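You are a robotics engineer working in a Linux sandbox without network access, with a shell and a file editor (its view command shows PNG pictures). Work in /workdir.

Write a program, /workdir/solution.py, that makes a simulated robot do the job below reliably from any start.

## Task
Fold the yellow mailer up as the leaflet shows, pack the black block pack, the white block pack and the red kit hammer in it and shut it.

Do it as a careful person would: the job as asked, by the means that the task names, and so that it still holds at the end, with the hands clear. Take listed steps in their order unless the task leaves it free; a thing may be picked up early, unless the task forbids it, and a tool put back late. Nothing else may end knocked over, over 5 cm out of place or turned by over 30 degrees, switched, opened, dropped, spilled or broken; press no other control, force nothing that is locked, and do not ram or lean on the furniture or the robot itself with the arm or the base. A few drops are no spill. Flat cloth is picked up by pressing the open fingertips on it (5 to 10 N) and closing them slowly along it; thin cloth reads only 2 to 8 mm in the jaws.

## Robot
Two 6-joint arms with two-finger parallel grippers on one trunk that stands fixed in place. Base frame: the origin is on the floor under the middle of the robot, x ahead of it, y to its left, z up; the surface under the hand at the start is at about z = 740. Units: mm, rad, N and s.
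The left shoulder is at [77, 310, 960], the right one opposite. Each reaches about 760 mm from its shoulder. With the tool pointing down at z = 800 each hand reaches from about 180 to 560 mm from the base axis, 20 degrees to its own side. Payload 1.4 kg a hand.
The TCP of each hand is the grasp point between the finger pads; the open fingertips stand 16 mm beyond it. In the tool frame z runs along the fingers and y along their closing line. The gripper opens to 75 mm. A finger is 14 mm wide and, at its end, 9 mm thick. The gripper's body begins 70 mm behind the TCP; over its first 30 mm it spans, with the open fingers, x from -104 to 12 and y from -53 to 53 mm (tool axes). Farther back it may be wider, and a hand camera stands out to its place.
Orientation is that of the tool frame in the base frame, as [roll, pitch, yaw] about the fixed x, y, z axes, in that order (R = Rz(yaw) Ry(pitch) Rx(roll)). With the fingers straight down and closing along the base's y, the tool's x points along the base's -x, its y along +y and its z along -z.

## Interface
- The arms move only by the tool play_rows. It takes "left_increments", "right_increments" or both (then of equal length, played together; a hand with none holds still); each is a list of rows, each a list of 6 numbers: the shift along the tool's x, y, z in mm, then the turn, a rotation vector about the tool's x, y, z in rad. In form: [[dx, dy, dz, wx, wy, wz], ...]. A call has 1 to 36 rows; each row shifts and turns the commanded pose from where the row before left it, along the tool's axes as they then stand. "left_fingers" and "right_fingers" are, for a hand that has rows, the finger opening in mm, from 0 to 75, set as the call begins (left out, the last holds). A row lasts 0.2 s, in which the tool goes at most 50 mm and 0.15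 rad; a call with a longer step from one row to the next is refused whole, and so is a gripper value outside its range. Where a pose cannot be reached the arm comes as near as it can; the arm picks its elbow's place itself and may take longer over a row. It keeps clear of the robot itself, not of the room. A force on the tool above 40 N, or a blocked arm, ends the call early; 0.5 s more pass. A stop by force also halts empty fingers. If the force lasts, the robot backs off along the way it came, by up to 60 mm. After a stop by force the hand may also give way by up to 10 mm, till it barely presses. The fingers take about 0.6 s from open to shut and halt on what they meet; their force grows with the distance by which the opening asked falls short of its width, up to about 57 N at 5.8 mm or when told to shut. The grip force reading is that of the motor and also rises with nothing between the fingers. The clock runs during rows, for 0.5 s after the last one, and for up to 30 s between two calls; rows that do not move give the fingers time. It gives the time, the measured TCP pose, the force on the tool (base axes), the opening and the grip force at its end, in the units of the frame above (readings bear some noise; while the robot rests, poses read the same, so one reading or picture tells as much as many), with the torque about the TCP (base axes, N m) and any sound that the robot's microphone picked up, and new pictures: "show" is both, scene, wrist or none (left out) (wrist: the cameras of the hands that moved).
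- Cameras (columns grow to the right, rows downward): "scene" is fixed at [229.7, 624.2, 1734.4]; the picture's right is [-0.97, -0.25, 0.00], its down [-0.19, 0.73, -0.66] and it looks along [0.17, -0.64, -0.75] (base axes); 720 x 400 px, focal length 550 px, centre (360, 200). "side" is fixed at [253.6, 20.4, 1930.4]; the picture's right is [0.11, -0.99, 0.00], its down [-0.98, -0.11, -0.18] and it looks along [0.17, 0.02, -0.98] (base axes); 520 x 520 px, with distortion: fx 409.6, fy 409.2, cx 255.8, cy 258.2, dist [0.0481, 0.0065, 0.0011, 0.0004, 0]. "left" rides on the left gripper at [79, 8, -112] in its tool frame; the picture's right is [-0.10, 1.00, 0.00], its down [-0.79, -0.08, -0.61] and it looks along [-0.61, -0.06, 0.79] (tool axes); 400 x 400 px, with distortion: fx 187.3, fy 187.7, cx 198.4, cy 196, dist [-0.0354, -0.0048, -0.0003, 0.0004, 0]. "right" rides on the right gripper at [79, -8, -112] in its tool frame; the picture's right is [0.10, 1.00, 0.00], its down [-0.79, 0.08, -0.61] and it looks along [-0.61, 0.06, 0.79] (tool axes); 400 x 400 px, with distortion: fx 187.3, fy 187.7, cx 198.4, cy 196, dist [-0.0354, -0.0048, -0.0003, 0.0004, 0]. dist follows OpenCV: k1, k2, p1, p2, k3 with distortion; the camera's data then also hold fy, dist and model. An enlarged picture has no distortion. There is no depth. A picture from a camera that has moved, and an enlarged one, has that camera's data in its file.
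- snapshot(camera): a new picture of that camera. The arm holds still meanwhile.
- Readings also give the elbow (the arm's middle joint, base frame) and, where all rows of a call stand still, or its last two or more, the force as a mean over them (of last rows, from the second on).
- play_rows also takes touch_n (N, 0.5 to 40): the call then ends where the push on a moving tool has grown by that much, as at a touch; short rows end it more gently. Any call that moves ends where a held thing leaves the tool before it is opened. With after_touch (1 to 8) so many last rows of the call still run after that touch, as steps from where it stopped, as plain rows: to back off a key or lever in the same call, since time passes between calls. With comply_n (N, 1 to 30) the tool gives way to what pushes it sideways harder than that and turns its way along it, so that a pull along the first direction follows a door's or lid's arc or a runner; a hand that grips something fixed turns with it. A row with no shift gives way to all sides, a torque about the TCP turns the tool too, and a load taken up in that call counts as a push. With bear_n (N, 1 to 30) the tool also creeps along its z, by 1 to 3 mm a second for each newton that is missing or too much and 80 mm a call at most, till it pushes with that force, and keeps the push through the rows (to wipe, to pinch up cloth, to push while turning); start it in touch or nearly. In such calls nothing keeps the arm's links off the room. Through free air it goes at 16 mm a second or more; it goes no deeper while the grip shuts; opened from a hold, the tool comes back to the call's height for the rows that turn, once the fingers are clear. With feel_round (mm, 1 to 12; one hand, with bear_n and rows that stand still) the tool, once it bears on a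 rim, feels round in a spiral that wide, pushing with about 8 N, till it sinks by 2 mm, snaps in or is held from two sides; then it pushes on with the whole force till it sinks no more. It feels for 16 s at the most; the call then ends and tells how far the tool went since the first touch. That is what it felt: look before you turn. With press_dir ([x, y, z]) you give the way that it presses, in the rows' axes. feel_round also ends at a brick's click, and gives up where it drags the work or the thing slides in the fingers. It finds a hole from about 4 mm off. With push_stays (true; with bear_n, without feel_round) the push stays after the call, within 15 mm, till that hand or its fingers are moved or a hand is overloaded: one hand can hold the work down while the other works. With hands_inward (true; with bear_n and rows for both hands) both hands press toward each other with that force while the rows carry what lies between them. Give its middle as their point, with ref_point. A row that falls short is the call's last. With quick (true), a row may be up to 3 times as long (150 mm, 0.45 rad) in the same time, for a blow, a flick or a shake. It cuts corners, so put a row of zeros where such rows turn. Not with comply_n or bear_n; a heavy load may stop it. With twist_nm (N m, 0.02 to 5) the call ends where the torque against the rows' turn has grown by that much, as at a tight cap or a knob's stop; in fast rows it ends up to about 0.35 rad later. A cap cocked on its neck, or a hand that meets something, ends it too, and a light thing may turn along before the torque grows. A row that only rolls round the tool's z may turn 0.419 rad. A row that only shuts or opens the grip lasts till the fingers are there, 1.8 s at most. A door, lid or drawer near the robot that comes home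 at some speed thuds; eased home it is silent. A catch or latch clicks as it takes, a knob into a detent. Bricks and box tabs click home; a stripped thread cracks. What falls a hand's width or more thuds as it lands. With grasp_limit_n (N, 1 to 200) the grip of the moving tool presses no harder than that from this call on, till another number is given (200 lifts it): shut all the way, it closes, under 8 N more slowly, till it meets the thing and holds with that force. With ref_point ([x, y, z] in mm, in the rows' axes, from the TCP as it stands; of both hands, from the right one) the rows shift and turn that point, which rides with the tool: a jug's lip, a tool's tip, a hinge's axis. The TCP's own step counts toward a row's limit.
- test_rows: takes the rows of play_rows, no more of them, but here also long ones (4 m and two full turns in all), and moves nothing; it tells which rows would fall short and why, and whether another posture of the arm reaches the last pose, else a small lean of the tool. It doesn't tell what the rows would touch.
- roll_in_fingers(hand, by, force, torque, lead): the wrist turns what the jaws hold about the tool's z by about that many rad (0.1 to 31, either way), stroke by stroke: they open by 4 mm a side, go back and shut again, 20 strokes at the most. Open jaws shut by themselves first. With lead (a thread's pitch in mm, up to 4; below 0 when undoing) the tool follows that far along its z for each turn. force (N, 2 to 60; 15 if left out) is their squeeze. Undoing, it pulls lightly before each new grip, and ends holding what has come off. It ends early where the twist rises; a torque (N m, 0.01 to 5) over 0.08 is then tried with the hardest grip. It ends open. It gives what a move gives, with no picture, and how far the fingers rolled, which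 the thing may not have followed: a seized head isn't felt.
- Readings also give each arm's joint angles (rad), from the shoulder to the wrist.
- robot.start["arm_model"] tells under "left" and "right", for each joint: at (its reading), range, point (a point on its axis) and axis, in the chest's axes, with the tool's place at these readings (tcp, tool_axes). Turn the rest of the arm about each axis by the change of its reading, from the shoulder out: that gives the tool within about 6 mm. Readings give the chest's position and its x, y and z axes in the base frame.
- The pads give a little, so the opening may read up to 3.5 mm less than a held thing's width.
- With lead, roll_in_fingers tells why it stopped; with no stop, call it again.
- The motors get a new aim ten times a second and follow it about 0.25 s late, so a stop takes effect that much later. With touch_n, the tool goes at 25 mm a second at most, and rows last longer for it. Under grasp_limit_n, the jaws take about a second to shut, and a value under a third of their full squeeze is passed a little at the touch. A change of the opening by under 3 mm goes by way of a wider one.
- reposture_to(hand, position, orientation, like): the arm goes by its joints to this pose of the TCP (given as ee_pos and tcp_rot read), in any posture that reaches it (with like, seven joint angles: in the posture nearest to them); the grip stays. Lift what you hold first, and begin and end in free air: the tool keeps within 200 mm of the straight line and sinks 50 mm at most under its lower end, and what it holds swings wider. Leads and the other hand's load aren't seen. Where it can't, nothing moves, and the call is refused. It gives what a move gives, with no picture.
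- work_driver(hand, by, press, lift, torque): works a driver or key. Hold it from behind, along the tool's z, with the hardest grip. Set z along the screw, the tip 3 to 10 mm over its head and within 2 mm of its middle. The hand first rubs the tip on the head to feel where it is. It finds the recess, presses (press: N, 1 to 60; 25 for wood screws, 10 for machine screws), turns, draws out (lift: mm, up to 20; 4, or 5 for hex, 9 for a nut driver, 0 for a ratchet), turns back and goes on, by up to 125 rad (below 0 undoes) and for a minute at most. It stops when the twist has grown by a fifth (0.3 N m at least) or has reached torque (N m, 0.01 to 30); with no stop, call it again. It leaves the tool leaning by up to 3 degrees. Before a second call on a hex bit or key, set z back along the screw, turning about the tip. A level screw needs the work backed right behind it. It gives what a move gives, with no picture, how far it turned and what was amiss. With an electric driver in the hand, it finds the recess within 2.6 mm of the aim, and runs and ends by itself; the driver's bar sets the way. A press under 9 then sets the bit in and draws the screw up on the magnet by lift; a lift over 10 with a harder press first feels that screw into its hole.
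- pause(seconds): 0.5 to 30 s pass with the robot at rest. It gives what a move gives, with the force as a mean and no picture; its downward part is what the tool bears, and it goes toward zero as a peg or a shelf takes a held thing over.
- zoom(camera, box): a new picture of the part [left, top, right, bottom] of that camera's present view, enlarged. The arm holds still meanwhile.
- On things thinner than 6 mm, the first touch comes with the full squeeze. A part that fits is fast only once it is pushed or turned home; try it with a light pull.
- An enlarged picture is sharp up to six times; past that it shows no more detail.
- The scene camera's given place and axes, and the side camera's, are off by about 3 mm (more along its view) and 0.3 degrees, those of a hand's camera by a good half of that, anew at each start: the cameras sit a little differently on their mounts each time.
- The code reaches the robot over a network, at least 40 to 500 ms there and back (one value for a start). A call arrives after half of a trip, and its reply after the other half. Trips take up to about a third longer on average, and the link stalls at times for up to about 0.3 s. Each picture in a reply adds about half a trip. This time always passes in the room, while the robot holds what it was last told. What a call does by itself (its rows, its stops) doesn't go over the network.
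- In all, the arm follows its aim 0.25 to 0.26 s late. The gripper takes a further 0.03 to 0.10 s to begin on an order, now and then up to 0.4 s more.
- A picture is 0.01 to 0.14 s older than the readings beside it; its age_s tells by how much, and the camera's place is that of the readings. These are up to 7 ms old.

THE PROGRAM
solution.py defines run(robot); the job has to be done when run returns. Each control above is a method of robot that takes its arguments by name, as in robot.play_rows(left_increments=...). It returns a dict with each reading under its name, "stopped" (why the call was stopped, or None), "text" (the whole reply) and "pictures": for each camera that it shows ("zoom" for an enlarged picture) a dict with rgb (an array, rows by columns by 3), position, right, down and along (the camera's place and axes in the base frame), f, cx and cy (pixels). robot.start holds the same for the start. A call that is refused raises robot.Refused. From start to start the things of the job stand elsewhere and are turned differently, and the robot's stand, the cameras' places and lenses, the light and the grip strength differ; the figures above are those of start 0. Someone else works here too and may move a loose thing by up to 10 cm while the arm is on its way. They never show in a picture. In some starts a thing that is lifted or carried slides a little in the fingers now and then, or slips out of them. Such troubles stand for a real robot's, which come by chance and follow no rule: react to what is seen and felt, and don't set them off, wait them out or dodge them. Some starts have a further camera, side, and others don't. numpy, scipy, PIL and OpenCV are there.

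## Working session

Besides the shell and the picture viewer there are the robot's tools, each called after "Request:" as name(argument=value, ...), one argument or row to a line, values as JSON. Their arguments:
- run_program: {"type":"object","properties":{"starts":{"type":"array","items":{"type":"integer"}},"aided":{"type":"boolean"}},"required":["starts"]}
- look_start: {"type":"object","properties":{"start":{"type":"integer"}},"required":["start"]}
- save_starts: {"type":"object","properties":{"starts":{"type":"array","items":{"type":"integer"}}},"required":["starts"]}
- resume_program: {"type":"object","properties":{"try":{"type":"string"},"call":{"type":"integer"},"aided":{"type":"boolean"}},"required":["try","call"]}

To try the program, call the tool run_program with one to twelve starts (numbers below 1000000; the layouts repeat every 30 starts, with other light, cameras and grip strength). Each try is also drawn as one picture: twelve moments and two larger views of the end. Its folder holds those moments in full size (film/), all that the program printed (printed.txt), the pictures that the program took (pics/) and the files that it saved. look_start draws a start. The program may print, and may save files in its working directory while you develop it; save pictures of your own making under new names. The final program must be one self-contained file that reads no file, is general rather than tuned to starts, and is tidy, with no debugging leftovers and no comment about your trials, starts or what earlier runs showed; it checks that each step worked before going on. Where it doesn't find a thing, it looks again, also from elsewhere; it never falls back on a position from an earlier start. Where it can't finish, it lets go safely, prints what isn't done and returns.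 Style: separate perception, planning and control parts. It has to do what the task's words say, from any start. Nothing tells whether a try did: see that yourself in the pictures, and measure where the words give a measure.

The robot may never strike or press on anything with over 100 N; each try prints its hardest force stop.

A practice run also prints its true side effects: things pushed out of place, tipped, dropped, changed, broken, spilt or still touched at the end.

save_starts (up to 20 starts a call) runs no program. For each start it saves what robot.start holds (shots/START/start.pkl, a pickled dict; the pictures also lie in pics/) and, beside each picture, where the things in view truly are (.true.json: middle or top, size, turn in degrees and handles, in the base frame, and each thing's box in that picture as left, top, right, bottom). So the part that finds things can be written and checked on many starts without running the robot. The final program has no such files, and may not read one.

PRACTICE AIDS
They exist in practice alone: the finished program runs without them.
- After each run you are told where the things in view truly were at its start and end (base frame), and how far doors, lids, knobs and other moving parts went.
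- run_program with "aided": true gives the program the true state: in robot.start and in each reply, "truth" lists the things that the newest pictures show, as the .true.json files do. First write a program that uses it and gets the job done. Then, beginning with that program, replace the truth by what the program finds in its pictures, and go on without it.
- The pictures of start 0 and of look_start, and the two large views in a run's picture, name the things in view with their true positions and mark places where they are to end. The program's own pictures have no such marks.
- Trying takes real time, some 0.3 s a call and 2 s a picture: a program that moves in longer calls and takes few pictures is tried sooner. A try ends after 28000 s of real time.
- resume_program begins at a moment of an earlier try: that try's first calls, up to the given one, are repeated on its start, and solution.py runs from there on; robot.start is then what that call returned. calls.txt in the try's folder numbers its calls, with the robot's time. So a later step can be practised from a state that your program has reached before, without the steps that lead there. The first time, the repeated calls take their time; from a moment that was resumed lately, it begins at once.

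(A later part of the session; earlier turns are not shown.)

```bash
cd /workdir; cat dev/p2_room.py dev/p4_arms.py
```

```text
# ---------------------------------------------------------------- planning: room for the arms

NO_LOAD = np.zeros(6)
MOST_BEND = 13
FINGER_COUNT, HAND_COUNT = 2 * len(FINGER_BALLS), len(hand_balls(0))
PLATE_MIDDLE, PLATE_HALF = np.array([47, 0, 822]), np.array([123, 425, 43])


class Way:
    """A pose of the fingertips, the load that the hand puts on there, and the creases' angles then."""

    def __init__(self, pose, load=NO_LOAD, angles=None):
        self.pose, self.load, self.angles = pose, load, angles


class Step:
    """One stretch of a hand's work, in the mailer's frame.

    `fingers` is the opening asked for and `width` the one expected; `touch` names what the fingers may meet."""

    def __init__(self, name, ways, fingers=None, width=None, grip=None, pace=10, touch=(), rows=1):
        self.name, self.ways, self.fingers, self.grip = name, ways, fingers, grip
        self.width = fingers if width is None else width
        self.pace, self.touch, self.rows, self.hold = pace, touch, rows, 0


def card_gap(balls, states, touch=()):
    """The least room (mm) between spheres in the mailer's frame and the card or the table, and what sets it.

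    `balls` has one set of spheres for each of the card's `states`."""
    frames = [crease_frames(angles) for angles in states]
    gaps = {"table": balls[..., 2]}
    for name, panel in PANELS.items():
        poses = np.array([f[name] for f in frames])
        gaps[name] = panel.distance((balls[..., :3] - poses[:, None, :3, 3]) @ poses[:, :3, :3])
    allowance = 11 * (np.arange(balls.shape[1]) < FINGER_COUNT)
    return min(((d - balls[..., 3] + allowance * (name in touch)).min(), name) for name, d in gaps.items())


def plate_gap(balls):
    outside = np.maximum(abs(balls[..., :3] - PLATE_MIDDLE) - PLATE_HALF, 0)
    return (np.linalg.norm(outside, axis=-1) - balls[..., 3]).min()


def margins(hand, place, angles, steps, others):
    """For each step and each kind of limit, the room that is left: (mm or degrees, what limits, step)."""
    found = []
    for step in steps:
        states = []
        for way in step.ways:
            angles = way.angles or angles
            states.append(angles)
        poses = place @ np.array([way.pose for way in step.ways])
        joints = solve_joints(hand, poses)[0]
        bends = joint_bends(hand, joints, np.array([move_wrench(place, way.load) for way in step.ways]))
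        balls = arm_balls(hand, joints, step.width)
        reach = min(reach_margin(hand, poses).min(), reach_margin(hand, forward(hand, joints + bends)).min())
        gaps = [(reach - 2, "reach"), (2.5 * (MOST_BEND - abs(bends).max()), "bend"),
                (plate_gap(balls[:, :HAND_COUNT]) - 10, "robot"),
                card_gap(moved_balls(inverse(place), balls), states, step.touch)]
        if len(others):
            gaps.append((ball_gap(balls, others) - 15, "other arm or things"))
        found += [(room, what, step.name) for room, what in gaps]
    return found


def swept(hand, place, steps):
    """Spheres that cover all the room that an arm takes in these steps."""
    parts = []
    for step in steps:
        poses = place @ np.array([way.pose for way in step.ways[::-3]])
        parts.append(arm_balls(hand, solve_joints(hand, poses)[0], step.width).reshape(-1, 4))
    return np.vstack(parts)


def staying(steps, work):
    """These steps, and a last one in which the hand stays where it is while another's work moves the card."""
    states = [way.angles for step in work for way in step.ways if way.angles][::-2]
    last = steps[-1]
    return steps + [Step("stay", [Way(last.ways[-1].pose, angles=a) for a in states], None, last.width, touch=last.touch)]


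def search(score, seeds, strides, enough, rounds=4):
    """Raise a score by changing one value at a time, from the best of some seeds, until it is enough."""
    best, values = max((score(*seed), tuple(seed)) for seed in seeds)
    strides = np.array(strides, float)
    for _ in range(rounds):
        for _ in range(6):
            before = best
            for change in np.diag(strides)[strides > 0]:
                for sign in (1, -1):
                    while best < enough:
                        tried = tuple(values + sign * change)
                        result = score(*tried)
                        if result <= best + 0.01:
                            break
                        best, values = result, tried
            if best < before + 0.1:
                break
        strides /= 2
    return values, best


def soft_least(values, width=2.0):
    """A little under the least of the values; it rises when any of the lowest does."""
    values = np.array(values)
    return values.min() - width * np.log(np.exp((values.min() - values) / width).sum())


# ---------------------------------------------------------------- control

class Trouble(Exception):
    """A step did not go as planned."""


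class Arms:
    """Moves the fingertips along true poses in the base frame, allowing for the arms' errors and softness."""

    def __init__(self, robot):
        self.robot = robot
        self.reply = robot.start
        self.errors = {hand: ArmErrors(hand) for hand in HANDS}
        self.command = {hand: read_tip(self.reply, hand) for hand in HANDS}
        self.load = {hand: NO_LOAD for hand in HANDS}

    def call(self, control, **arguments):
        reply = getattr(self.robot, control)(**arguments)
        if "time" in reply:
            self.reply = reply
        return reply

    def joints(self, hand):
        return read_joints(self.reply, hand)

    def tip(self, hand):
        return self.errors[hand].true_tip(self.joints(hand))

    def width(self, hand):
        return self.reply[hand + "_width"]

    def balls(self, hand):
        return arm_balls(hand, self.joints(hand) + self.errors[hand].values[:6], self.width(hand))

    def aim(self, hand):
        """The true pose that the hand is told to hold, less the lead that makes its load."""
        joints = solve_joints(hand, self.command[hand])[0]
        bend = np.zeros(6)
        for _ in range(3):
            bend = joint_bends(hand, joints - bend + self.errors[hand].values[:6], self.load[hand])
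        return self.errors[hand].true_tip(joints - bend)

    def shortfall(self, hand):
        """The further force that would bring the fingertips to their aim."""
        return np.linalg.solve(compliance(hand, self.joints(hand)), (self.aim(hand) - self.tip(hand))[:3, 3])

    def follow(self, paths, pace=10, least=1, **options):
        """Play ways, given in the base frame, for one hand or for both in step; raises Trouble where the robot stops."""
        last, poses = [Way(self.aim(hand), self.load[hand]) for hand in paths], {hand: [] for hand in paths}
        for ways in zip(*paths.values()):
            strides = np.max([(*gap(a.pose, b.pose), np.linalg.norm(b.load[:3] - a.load[:3])) for a, b in zip(last, ways)], 0)
            count = int(np.ceil(max(*strides / (pace, 6.5, 2), 0.1)))
            for hand, a, b in zip(paths, last, ways):
                for share in np.arange(1, count + 1) / count:
                    joints = self.errors[hand].motor_joints(blend(a.pose, b.pose, share), a.load + share * (b.load - a.load))
                    poses[hand].append(forward(hand, joints))
                self.load[hand] = b.load
            last = ways
        self.send({hand: rows + rows[-1:] * (least - len(rows)) for hand, rows in poses.items()}, **options)

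    def send(self, poses, **options):
        count = max(map(len, poses.values()))
        for first in range(0, count, 36):
            increments = {}
            for hand, row_poses in poses.items():
                rows = increments[hand + "_increments"] = []
                for index in range(first, min(first + 36, count)):
                    pose = row_poses[min(index, len(row_poses) - 1)]
                    change = TIP @ inverse(self.command[hand]) @ pose @ inverse(TIP)
                    rows.append([float(x) for x in (*change[:3, 3], *rotvec(change))])
                    self.command[hand] = pose
            stopped = self.call("play_rows", **increments, **options)["stopped"]
            if stopped:
                for hand in poses:
                    self.command[hand], self.load[hand] = read_tip(self.reply, hand), NO_LOAD
                raise Trouble(stopped)

    def play(self, hand, place, step):
        """Carry out a step that is planned in the frame `place`."""
        options = {}
        if step.fingers is not None:
            options[hand + "_fingers"] = float(step.fingers)
        if step.grip:
            options["grasp_limit_n"] = step.grip
        ways = [Way(place @ way.pose, move_wrench(place, way.load)) for way in step.ways]
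        self.follow({hand: ways}, step.pace, step.rows, **options)
        if step.hold:
            self.call("pause", seconds=step.hold)

    def glide(self, hand, stations, opening=None):
        """Go through free air by the joints, past stations given as true poses."""
        joints, poses = solve_joints(hand, self.command[hand])[0], []
        for station in stations:
            target = self.errors[hand].motor_joints(station, NO_LOAD)
            fine = [forward(hand, q) for q in np.linspace(joints, target, 9)]
            strides = np.array([gap(a, b) for a, b in zip(fine, fine[1:])]).max(0) * 8
            count = int(np.ceil(max(strides[0] / 35, strides[1] / 7.5, 0.1)))
            poses += [forward(hand, q) for q in np.linspace(joints, target, count + 1)[1:]]
            joints = target
        self.load[hand] = NO_LOAD
        self.send({hand: poses}, **({} if opening is None else {hand + "_fingers": float(opening)}))
```

```bash
cd /workdir; cat dev/p3_moves.py
```

```text
# ---------------------------------------------------------------- planning: the moves that fold card

SETTING = 12
LID_REACH = TUCK_REACH = 42


def pressing(force, point):
    return wrench((0, 0, -force), point)


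def jaws(panel, reach, along, lean, side, camera):
    """Fingertips at `reach` from a crease and `along` it, lying in a plane that stands `lean` degrees off `panel`.

    The fingers point at the crease, slanted by `side` toward its +y; `camera` is the sign of the camera's y."""
    return panel @ frame(rot_y(-lean), (reach, along, 0)) @ frame(rot_z(-side) @ pointing((-1, 0, 0), (0, camera, 0)))


def shifted(pose, shift):
    return frame(origin=shift) @ pose


def backed(pose, distance):
    return pose @ frame(origin=(0, 0, -distance))


def span(angles, name, along, side, camera, lean, press=14, length=None, play=5):
    """Lift a flap off the table: one fingertip pins the card behind the crease, the other takes the flap's edge."""
    crease = crease_frames(angles)[name]
    outward = crease[:3, 0]
    edge = (length or PANELS[name].length) + play
    opening = min(75, edge - 1)
    start = jaws(crease, edge - opening / 2, along, 88, side, camera)
    heel = apply(crease, (edge - opening - 9 + play / 2, along, 1.6))
    middle = start[:3, 3]
    touch = ("table", *PANELS)

    def turned(degrees):
        return hinge(heel, crease[:3, 1], -degrees) @ start

    up = dict(angles, **{name: lean})
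    swing = [Way(turned(a), pressing(press, heel), dict(angles, **{name: a})) for a in np.linspace(4, lean, 12)]
    free = shifted(turned(lean), 5 * (UP - outward))
    return [
        Step("over", [Way(shifted(start, z * UP), angles=angles) for z in (60, 11)], opening, touch=touch),
        Step("press", [Way(start), Way(start, pressing(press, middle))], opening, pace=3, touch=touch),
        Step("close", [Way(start, pressing(press, middle))], 0, 70, grip=15, touch=touch, rows=9),
        Step("span", swing, None, 70, touch=touch),
        Step("open", [Way(turned(lean), pressing(2, heel), up), Way(free)], 75, touch=touch),
        Step("away", [Way(shifted(turned(0.7 * lean), 60 * UP), angles=dict(angles, **{name: set_angle(lean)}))], 75,
             pace=20, touch=touch),
    ]


def seize(angles, name, to, depth, along, side, camera, grips=(200,), length=None, press=0, least=26):
    """Pinch a raised flap with jaws that stand at the angle `to`; as they shut, the flap rises to that angle."""
    crease = crease_frames(dict(angles, **{name: 0}))[name]
    length = length or PANELS[name].length
    rest = angles[name]
    touch = ("table", name, PANELS[name].parent)

    def width(angle):
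        return depth * np.tan(np.radians(to - angle)) + CARD

    def pose(angle, offset):
        edge = crease @ frame(origin=(length * cos(angle), 0, length * sin(angle)))
        return jaws(edge @ frame(rot_y(-to), rot_y(-to) @ (0, 0, offset - CARD / 2)), -depth, along, 0, side, camera)

    opening = min(75, max(least, width(rest) + 14))
    start = pose(rest, width(rest) / 2)
    load = pressing(press, apply(crease, (0, along, 0)))
    steps = [Step("over", [Way(backed(start, 60), angles=angles), Way(backed(start, 20))], opening, touch=touch),
             Step("down", [Way(start)], opening, pace=5, touch=touch),
             Step("close", [Way(start, load)], 0, width(rest), grip=12, touch=touch, rows=5)]
    marks = np.linspace(rest, to, len(grips) + 1)
    for grip, low, high in zip(grips, marks, marks[1:]):
        ways = [Way(pose(a, width(a) / 2), load, dict(angles, **{name: a})) for a in np.linspace(low, high, 6)]
        steps.append(Step("squeeze", ways, 0, width(high), grip=grip, touch=touch))
    return steps


def swing(name, course, reach, along, side, camera, loads, touch=()):
    """Carry a pinched panel through a course of crease angles."""
    ways = [Way(jaws(crease_frames(angles)[name], reach, along, 0, side, camera), load, angles)
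            for angles, load in zip(course, loads)]
    return Step("swing", ways, None, 3, touch=(name, *touch))


def let_go(way, name, opening=30, distance=55):
    return [Step("let go", [Way(way.pose, angles=way.angles)], opening, touch=(name,), rows=2),
            Step("away", [Way(backed(way.pose, distance))], opening, pace=15, touch=(name,))]


def course(angles, names, marks, stride=6):
    """Crease angles from mark to mark, in small strides."""
    marks = np.array(marks, float).reshape(len(marks), -1)
    rows = [marks[0]]
    for a, b in zip(marks, marks[1:]):
        rows += list(np.linspace(a, b, int(np.ceil(abs(b - a).max() / stride)) + 1)[1:])
    return [dict(angles, **dict(zip(names, row))) for row in rows]


def holding(angles, kept, names):
    """The moments that hold these creases at their angles."""
    frames = crease_frames(angles)
    return wrench(moment=sum(-frames[n][:3, 1] * crease_moment(n, angles[n], kept.get(n, 0)) for n in names))


def raise_back_wall(angles, side=26, reach=40, along=-50, to=52, last=-45):
    """Swing the back wall far over by its left ear, so that it springs back to nearly upright."""
    ear = "left back ear"
    marks = [(0, to), (30, 35), (60, 15), (90, 0), (115, -15), (135, 0.7 * last), (148, last)]
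    over = course(angles, ("back", ear), marks)
    back = course(angles, ("back", ear), [marks[-1], (120, -22), (92, -8)], 10)[1:]

    def load(state, kept):
        moment = crease_moment("back", state["back"], kept)
        press = np.interp(moment, (0, 270, 400, 440), (1, 2, 6, 9))
        return holding(state, {"back": kept}, ("back",)) + wrench((-0.2 * press, 0, -press), (66.5, 106, 0))

    there, home = (swing(ear, part, reach, along, side, 1, [load(state, kept) for state in part])
                   for part, kept in ((over, 0), (back, 86)))
    there.hold = SETTING
    return seize(angles, ear, to, PANELS[ear].length - reach, along, side, 1) + [there, home]


def raise_front_wall(angles, along, side, camera, to=88, depth=24):
    """Swing the front wall far over, so that it springs back to nearly upright."""
    over = course(angles, ("front",), [to, 152])
    back = course(angles, ("front",), [152, 88], 10)[1:]
    reach = PANELS["front"].length - depth

    def load(state, kept):
        press = np.interp(crease_moment("front", state["front"], kept), (0, 270, 440), (1, 4, 9))
        return holding(state, {"front": kept}, ("front",)) + pressing(press, (-66.5, -along, 0))

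    grips = (20, 32, 200) if to - angles["front"] > 50 else (200,)
    there, home = (swing("front", part, reach, along, side, camera, [load(state, kept) for state in part])
                   for part, kept in ((over, 0), (back, 86)))
    there.hold = SETTING
    return seize(angles, "front", to, depth, along, side, camera, grips) + [there, home]


def stand_up(angles, name, along, side, camera, press, depth=17):
    """Pinch a flap that stands a little off the table and fold it past upright; it ends held at its ease."""
    states = course(angles, (name,), [68, 102]) + course(angles, (name,), [102, 60], 14)[1:]
    foot = apply(crease_frames(angles)[name], (0, along, 0))
    loads = [holding(state, {name: 0 if i < 7 else 50}, (name,)) + pressing(press, foot) for i, state in enumerate(states)]
    return seize(angles, name, 68, depth, along, side, camera, (24, 200), press=press) + [
        swing(name, states, PANELS[name].length - depth, along, side, camera, loads)]


def pinch(angles, name, reach, along, side, camera, opening=36):
    """Take hold of a panel that stands free."""
    pose = jaws(crease_frames(angles)[name], reach, along, 0, side, camera)
    return [Step("over", [Way(backed(pose, 70), angles=angles), Way(backed(pose, 35))], opening),
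            Step("down", [Way(pose)], opening, pace=7, touch=(name,)),
            Step("close", [Way(pose)], 0, 3, grip=200, touch=(name,), rows=6)]


def fingertip_on(panel, reach, along, rotation, middle=0, half=8):
    """The pose in which a fingertip, turned so, touches a panel's underside at this point.

    The tip lies within `half` of `middle` on the closing line: by default it is that of the shut fingers."""
    normal = panel[:3, 2]
    support = abs(normal @ rotation) @ (7, half, 0)
    return frame(rotation, apply(panel, (reach, along, -CARD / 2)) - support * normal - middle * rotation[:, 1])


def leaning(toward, tilt, roll):
    """A hand that leans by `tilt` toward a heading; with no roll its camera is on the upper side."""
    return rot_z(toward) @ rot_y(tilt) @ DOWN @ rot_z(roll)


def push_way(state, name, reach, along, rotation, moments=None, middle=0, half=8):
    """A fingertip on a panel's underside that puts these moments on creases, as far as its friction lets it."""
    frames = crease_frames(state)
    panel = frames[name]
    pose = fingertip_on(panel, reach, along, rotation, middle, half)
    if not moments:
        return Way(pose, angles=state)
    point = apply(panel, (reach, along, 0))
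    normal, slide = moments[name] / reach * panel[:3, 2], np.zeros(3)
    for other, moment in moments.items():
        if other != name:
            lever = np.cross(point - frames[other][:3, 3], frames[other][:3, 1])
            flat = lever - lever @ panel[:3, 2] * panel[:3, 2]
            slide += flat * (moment - lever @ normal) / (flat @ flat + 100)
    slide *= min(1, 0.65 * np.linalg.norm(normal) / (np.linalg.norm(slide) + 1e-9))
    return Way(pose, wrench(normal + slide, point), state)


def between(first, last, share):
    return leaning(*(first + np.subtract(last, first) * np.clip(share, 0, 1)))


def push_round(angles, name, first, last, most, reach, along, hold=0):
    """Push an ear or a wing round with the shut fingers, and ease off as it springs back."""
    kept, rest = (0.654 if hold else 0.557) * most - 7, angles.get(name, 0)
    along = np.copysign(along, PANELS[name].corners[:, 1].mean())

    def way(angle, kept=None):
        moments = None if kept is None else {name: crease_moment(name, angle, kept)}
        if moments:
            moments[PANELS[name].parent] = 25
        return push_way(dict(angles, **{name: angle}), name, reach, along, between(first, last, angle / most), moments)

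    start, end = way(rest - 17).pose, way(kept - 17).pose
    there = Step("push", [way(a, rest) for a in np.linspace(rest, most, 18)], 0, touch=(name,))
    there.hold = hold
    beside = shifted(start, 26 * crease_frames(angles)[name][:3, 0])
    return [Step("over", [Way(backed(beside, 60), angles=angles), Way(backed(beside, 30)), Way(beside), Way(start)], 0), there,
            Step("back", [way(a, kept) for a in np.linspace(most, kept, 6)], 0, touch=(name,)),
            Step("away", [Way(end), Way(backed(end, 70))], 0, pace=15, touch=(name,))]


def crease_wing(angles, side, first, last, most=124, reach=44, along=48):
    """Push a wing of the lid well round. The lid gives way at first, and must be back up when the wing nears the rim."""
    name = f"{side} wing"
    kept, rest = set_angle(most), angles.get(name, 0)

    def way(angle, kept=None, give=0):
        state = dict(angles, lid=give, **{name: angle})
        moments = None if kept is None else {name: crease_moment(name, angle, kept), "lid": 5 * give}
        way = push_way(state, name, reach, -SIDES[side] * along, between(first, last, angle / most), moments)
        way.angles = dict(state, lid=give / 2)
        return way

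    start, end = way(rest - 17).pose, way(kept - 20).pose
    beside = shifted(start, 26 * crease_frames(angles)[name][:3, 0])
    there = [way(a, rest, np.interp(a, (0, 15, 45, 80, 105), (6, 24, 20, 4, 0))) for a in np.linspace(rest, most, 20)]
    return [Step("over", [Way(backed(beside, 50), angles=angles), Way(backed(beside, 25)), Way(beside), Way(start)], 0),
            Step("push", there, 0, touch=(name,)),
            Step("back", [way(a, kept) for a in np.linspace(most, kept, 6)], 0, touch=(name,)),
            Step("away", [Way(end), Way(backed(end, 60))], 0, pace=15, touch=(name,))]


def crease_tuck(angles, along, side, camera, most, lid, to=28, depth=38):
    """Pinch the tuck and bend it over, leaning the lid back meanwhile."""
    reach = PANELS["tuck"].length - depth
    over = course(angles, ("tuck", "lid"), [(to, angles.get("lid", 0)), (most, lid)])
    kept = set_angle(most) + 8
    back = course(angles, ("tuck", "lid"), [(most, lid), (kept, 0)], 10)[1:]

    def load(state, kept):
        frames = crease_frames(state)
        push = (crease_moment("lid", state["lid"]) - crease_moment("tuck", state["tuck"], kept)) / PANELS["lid"].length
        return holding(state, {"tuck": kept}, ("tuck",)) + wrench(push * frames["lid"][:3, 2], frames["tuck"][:3, 3])

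    there, home = (swing("tuck", part, reach, along, side, camera, [load(state, k) for state in part], ("lid",))
                   for part, k in ((over, 0), (back, kept)))
    there.hold = SETTING
    return (seize(angles, "tuck", to, depth, along, side, camera, least=60) + [there, home]
            + let_go(home.ways[-1], "tuck", 40, depth + 15))


def fold_wing(angles, side, lean, pitch, along, most=126, reach=44, opening=66):
    """Push a wing of the lid round with one finger, then squeeze it flat against the lid, so that it stays upright.

    The lid gives way at first, and must be back up when the wing nears the rim."""
    s, name = SIDES[side], f"{side} wing"
    rest, lid = angles.get(name, 0), angles.get("lid", 0)
    touch = (name, "lid")

    def way(angle, pushing=True):
        give = np.interp(angle - rest, (0, 15, 45, 80, 105), (6, 24, 20, 4, 0)) if pushing and rest < 30 else 0
        rotation = rot_y(-pitch * np.clip(1 - angle / 110, 0, 1)) @ rot_x(-s * lean) @ DOWN @ rot_z(90 * s)
        state = dict(angles, lid=lid + give, **{name: angle})
        moments = {name: crease_moment(name, angle, rest), "lid": 5 * give} if pushing else None
        way = push_way(state, name, reach, -s * along, rotation, moments, -np.sign(rotation[0, 1]) * (opening / 2 + 4), 4)
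        way.angles = dict(state, lid=lid + give / 2)
        return way

    start, there = way(rest - 17, False).pose, [way(a) for a in np.linspace(rest, most, 20)]
    beside = shifted(start, 26 * crease_frames(angles)[name][:3, 0])
    end = there[-1].pose
    shut = shifted(end, (crease_frames(angles)["lid"][0, 3] - 3 - end[0, 3], 0, 0))
    free = shifted(end, (0, s * 45, 0))
    return [Step("over", [Way(backed(beside, 40), angles=angles), Way(backed(beside, 20)), Way(beside), Way(start)], opening),
            Step("push", there, opening, touch=touch),
            Step("squeeze", [Way(shut, angles=dict(angles, **{name: 175}))], 0, 6, grip=200, pace=6, touch=touch, rows=7),
            Step("open", [Way(end, angles=there[-1].angles)], opening, pace=6, touch=touch),
            Step("away", [Way(free, angles=dict(angles, **{name: 95})), Way(backed(free, 30))], opening, touch=touch)]


def roll_wall(angles, side, flat_tilt, tilt, along, low=50):
    """Push a side flap up and over the ears from below, then straddle it and squeeze its tabs into their slots."""
    s = SIDES[side]
    names = [f"{side} {part}" for part in ("outer", "top", "inner")]
    touch = (*names, f"{side} front ear", f"{side} back ear")

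    def way(outer, top, inner, lean, opening, pushing=1.0):
        state = dict(angles, **dict(zip(names, (outer, top, inner))))
        frames = crease_frames(state)
        panel = frames[names[2]]
        rotation = rot_x(-s * lean) @ rot_y(-np.interp(outer, (15, 70), (flat_tilt, tilt))) @ DOWN
        reach = np.interp(outer + top + inner, (30, 70, 200, 270), (55, 52, 52, 45))
        point = apply(panel, (reach, -s * along, 0))
        arms = [np.cross(point - frames[n][:3, 3], (s, 0, 0))[1:] for n in names[::2]]
        moments = -np.interp(outer, (0, 80, 90), (50, 170, 290)), -np.interp(top, (0, 14), (0, 140))
        force = np.r_[0, np.linalg.lstsq(np.array(arms), moments, rcond=0.2)[0]]
        pose = fingertip_on(panel, reach, -s * along, rotation, -s * (opening / 2 + 4), 4)
        return Way(pose, wrench(pushing * force, point), state)

    def stretch(name, first, last, count, **options):
        return Step(name, [way(*row) for row in np.linspace(first, last, count + 1)[1:]], last[4], touch=touch, **options)

    marks = [(20, 5, 4, low, 0, 1), (54, 7, 7, 23, 0, 1), (71, 7, 7, 23, 75, 1), (90, 12, 12, 23, 75, 1),
             (90, 45, 14, 23, 75, 1), (90, 78, 14, 23, 75, 1), (90, 86, 44, 10, 75, 1),
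             (90, 88, 60, 4, 50, 0.6), (90, 90, 74, 0, 27, 0.3), (90, 90, 90, 0, 8, 0)]
    under = way(*marks[0]).pose
    under = shifted(under, (0, 0, 16 - under[2, 3]))
    squeeze = stretch("squeeze", marks[-2], marks[-1], 3, grip=200, rows=9)
    squeeze.fingers = 0
    end = squeeze.ways[-1].pose
    high = shifted(end, 16 * UP)
    return [
        Step("over", [Way(shifted(under, (0, s * 55, z)), angles=angles) for z in (50, 0)], 0),
        Step("under", [Way(under)], 0, touch=touch),
        *(stretch("roll", a, b, 1 + (a[4] == b[4]) * int(sum(b[:3]) - sum(a[:3])) // 7) for a, b in zip(marks, marks[1:-1])), squeeze,
        Step("again", [Way(end), Way(high)], 14, touch=touch, rows=3),
        Step("grip", [Way(high)], 0, 8, grip=12, touch=touch, rows=6),
        Step("seat", [Way(high, pressing(11, end[:3, 3])), Way(end, pressing(22, end[:3, 3]))], None, 8, pace=4, touch=touch),
        Step("ease", [Way(end)], None, 8, touch=touch),
        Step("let go", [Way(end)], 36, touch=touch, rows=2),
        Step("away", [Way(backed(end, d)) for d in (40, 80)], 36, pace=15, touch=touch)]


def press_on(angles, point, rotation, opening, force, touch=("table", *PANELS)):
    """Set the fingertips down on a point and press."""
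    pose = frame(rotation, np.add(point, (0, 0, abs(rotation[2]) @ (7, opening / 2 + 8, 0))))
    return [Step("over", [Way(shifted(pose, z * UP), angles=angles) for z in (60, 12)], opening, touch=touch),
            Step("press", [Way(pose), Way(pose, pressing(force, point))], opening, pace=3, touch=touch)]


def closing_forces(state, rest):
    """The forces on the tuck and on the lid that hold both at their angles and leave the box where it is."""
    frames = crease_frames(state)
    push = (crease_moment("tuck", state["tuck"], rest) + 40) / TUCK_REACH
    missing = 125 + 2.6 * state["lid"] - push * (TUCK_REACH + PANELS["lid"].length * cos(state["tuck"]))
    on_tuck, on_lid = push * frames["tuck"][:3, 2], max(3, missing / LID_REACH) * frames["lid"][:3, 2]
    drag = np.clip((on_tuck + on_lid)[0], 0, 0.3 * np.linalg.norm(on_lid))
    return on_tuck, on_lid + drag * frames["lid"][:3, 0]


def tuck_course(angles, most=114):
    """The lid's and the tuck's angles while the tuck is folded under, and while it goes in."""
    names = ("lid", "tuck")
    return (course(angles, names, [(44, angles["tuck"] + 24), (48, 95), (50, most)], 5),
            course(angles, names, [(50, most), (68, most)], 3)[1:])


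def push_tuck(angles, first, last, along):
    """Bring the lid down by its tuck, fold the tuck under with the shut fingers and lead it in behind the front wall."""
    lid, rest = angles["lid"], angles["tuck"]

    def way(state, force=(0, 0, 0)):
        rotation = between(first, last, (state["tuck"] + state["lid"] - 50) / 120)
        pose = fingertip_on(crease_frames(state)["tuck"], TUCK_REACH, along, rotation)
        return Way(pose, wrench(force, pose[:3, 3]), state)

    fold, enter = tuck_course(angles)
    lower = course(angles, ("lid", "tuck"), [(lid, rest), (lid + 8, rest + 14), (44, rest + 24)], 5)
    start, end = way(dict(angles, tuck=rest - 20)).pose, way(dict(enter[-1], tuck=100)).pose
    down = [way(state, -UP * np.interp(state["lid"] - lid, (0, 10, 20, 32), (0, 1.6, 2.3, 3.4))) for state in lower]
    return [Step("over", [Way(shifted(start, 35 * UP), angles=angles), Way(start)], 0),
            Step("lower", down, 0, touch=("tuck",)),
            Step("fold", [way(state, closing_forces(state, rest)[0]) for state in fold], 0, touch=("tuck",)),
            Step("enter", [way(state, closing_forces(state, rest)[0]) for state in enter], 0, touch=("tuck", "front")),
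            Step("away", [Way(backed(shifted(end, (-x, 0, 4)), d), angles=dict(enter[-1], tuck=103))
                          for x, d in ((0, 0), (10, 15), (10, 60))], 0, touch=("tuck",))]


def steady_lid(angles, rotation, along):
    """Hold the box by its lid, and lower the lid, while the other hand works on the tuck."""
    def way(state, force=None):
        pose = fingertip_on(crease_frames(state)["lid"], LID_REACH, along, rotation)
        return Way(pose, wrench(closing_forces(state, angles["tuck"])[1] if force is None else force, pose[:3, 3]), state)

    fold, enter = tuck_course(angles)
    start = way(fold[0], (0, 0, 0))
    normal = crease_frames(fold[0])["lid"][:3, 2]
    return [Step("over", [Way(shifted(start.pose, -d * normal), angles=fold[0]) for d in (50, 10)], 0, touch=("lid",)),
            Step("press", [start, way(fold[0], (-0.7, 0, -2.5))], 0, pace=3, touch=("lid",)),
            Step("fold", [way(state) for state in fold], 0, touch=("lid",)),
            Step("enter", [way(state) for state in enter], 0, touch=("lid",)),
            Step("away", [way(enter[-1], (-1.5, 0, -9))] * 3, 0, touch=("lid",))]


def press_lid(angles, rotation, along, reach=112, force=8):
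    """Press the lid shut and keep it down until its crease has set."""
    def way(lid, push):
        state = dict(angles, lid=lid, tuck=np.interp(lid, (62, 90), (106, 90)))
        panel = crease_frames(state)["lid"]
        return Way(fingertip_on(panel, reach, along, rotation), pressing(push, apply(panel, (reach, along, 0))), state)

    start, end = way(angles["lid"] - 8, 0).pose, way(90, 0).pose
    down = Step("shut", [way(lid, 4) for lid in np.linspace(angles["lid"], 90, 8)] + [way(90, force)], 0, pace=6, touch=("lid", "tuck"))
    down.hold = SETTING
    return [Step("over", [Way(shifted(start, 40 * UP), angles=angles), Way(start)], 0), down,
            Step("away", [Way(end), Way(shifted(end, 70 * UP))], 0, pace=6, touch=("lid", "tuck"))]


def lean_on_wall(angles, rotation, along, force=18, reach=56):
    def way(back, push):
        state = dict(angles, back=back, lid=min(0, 1.8 * (150 - back)))
        panel = crease_frames(state)["back"]
        load = wrench(push * np.array([-sin(11), 0, -cos(11)]), apply(panel, (reach, along, 0)))
        return Way(fingertip_on(panel, reach, along, rotation), load, state)
    start = way(138, 0).pose
    down = Step("lean", [way(140, 5)] + [way(a, f) for a, f in zip(np.linspace(142, 158, 5), np.linspace(8, force, 5))], 0, pace=4, touch=("back", "lid"))
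    return [Step("over", [Way(backed(start, d), angles=dict(angles,back=140)) for d in (60, 12)], 0, touch=("back",)), down,
            Step("off", [way(150, 8), way(142, 2), Way(start), Way(backed(start, 70))], 0, pace=6, touch=("back", "lid"))]


def right_back_wall(angles, side, rotation, reach=34, along=60):
    """Nudge the back wall upright by a wing of the lid, so that its ears no longer prop up the side wall's rim."""
    name = f"{side} wing"

    def way(back, bend):
        state = dict(angles, back=back, lid=angles.get("lid", 0) + bend, **{name: angles.get(name, 0) + bend})
        return push_way(state, name, reach, -SIDES[side] * along, rotation, {name: 3 * max(bend, 0)})

    start = way(76, -4).pose
    beside = shifted(start, (0, SIDES[side] * 40, 0))
    return [Step("over", [Way(backed(beside, 30), angles=dict(angles, back=80)), Way(beside), Way(start)], 0),
            Step("nudge", [way(82, 0), way(88, 4), way(88, 14), way(88, 0)], 0, pace=6, touch=(name,)),
            Step("away", [Way(start), Way(beside), Way(backed(beside, 30))], 0, pace=15, touch=(name,))]


def press_rim(angles, side, tilt, along, force=20):
    """Press a double wall down by its rim, so that its tabs click home."""
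    point = (along, SIDES[side] * 101, 75)
    touch = [f"{side} {part}" for part in ("outer", "top", "inner", "front ear", "back ear")]
    steps = press_on(angles, point, rot_y(-tilt) @ DOWN, 0, force, touch)
    steps[0].ways[0].pose = backed(steps[0].ways[1].pose, 25)
    on = steps[1].ways[0].pose
    return steps + [Step("off", [Way(on), Way(backed(on, 35))], 0, pace=6, touch=touch)]
```

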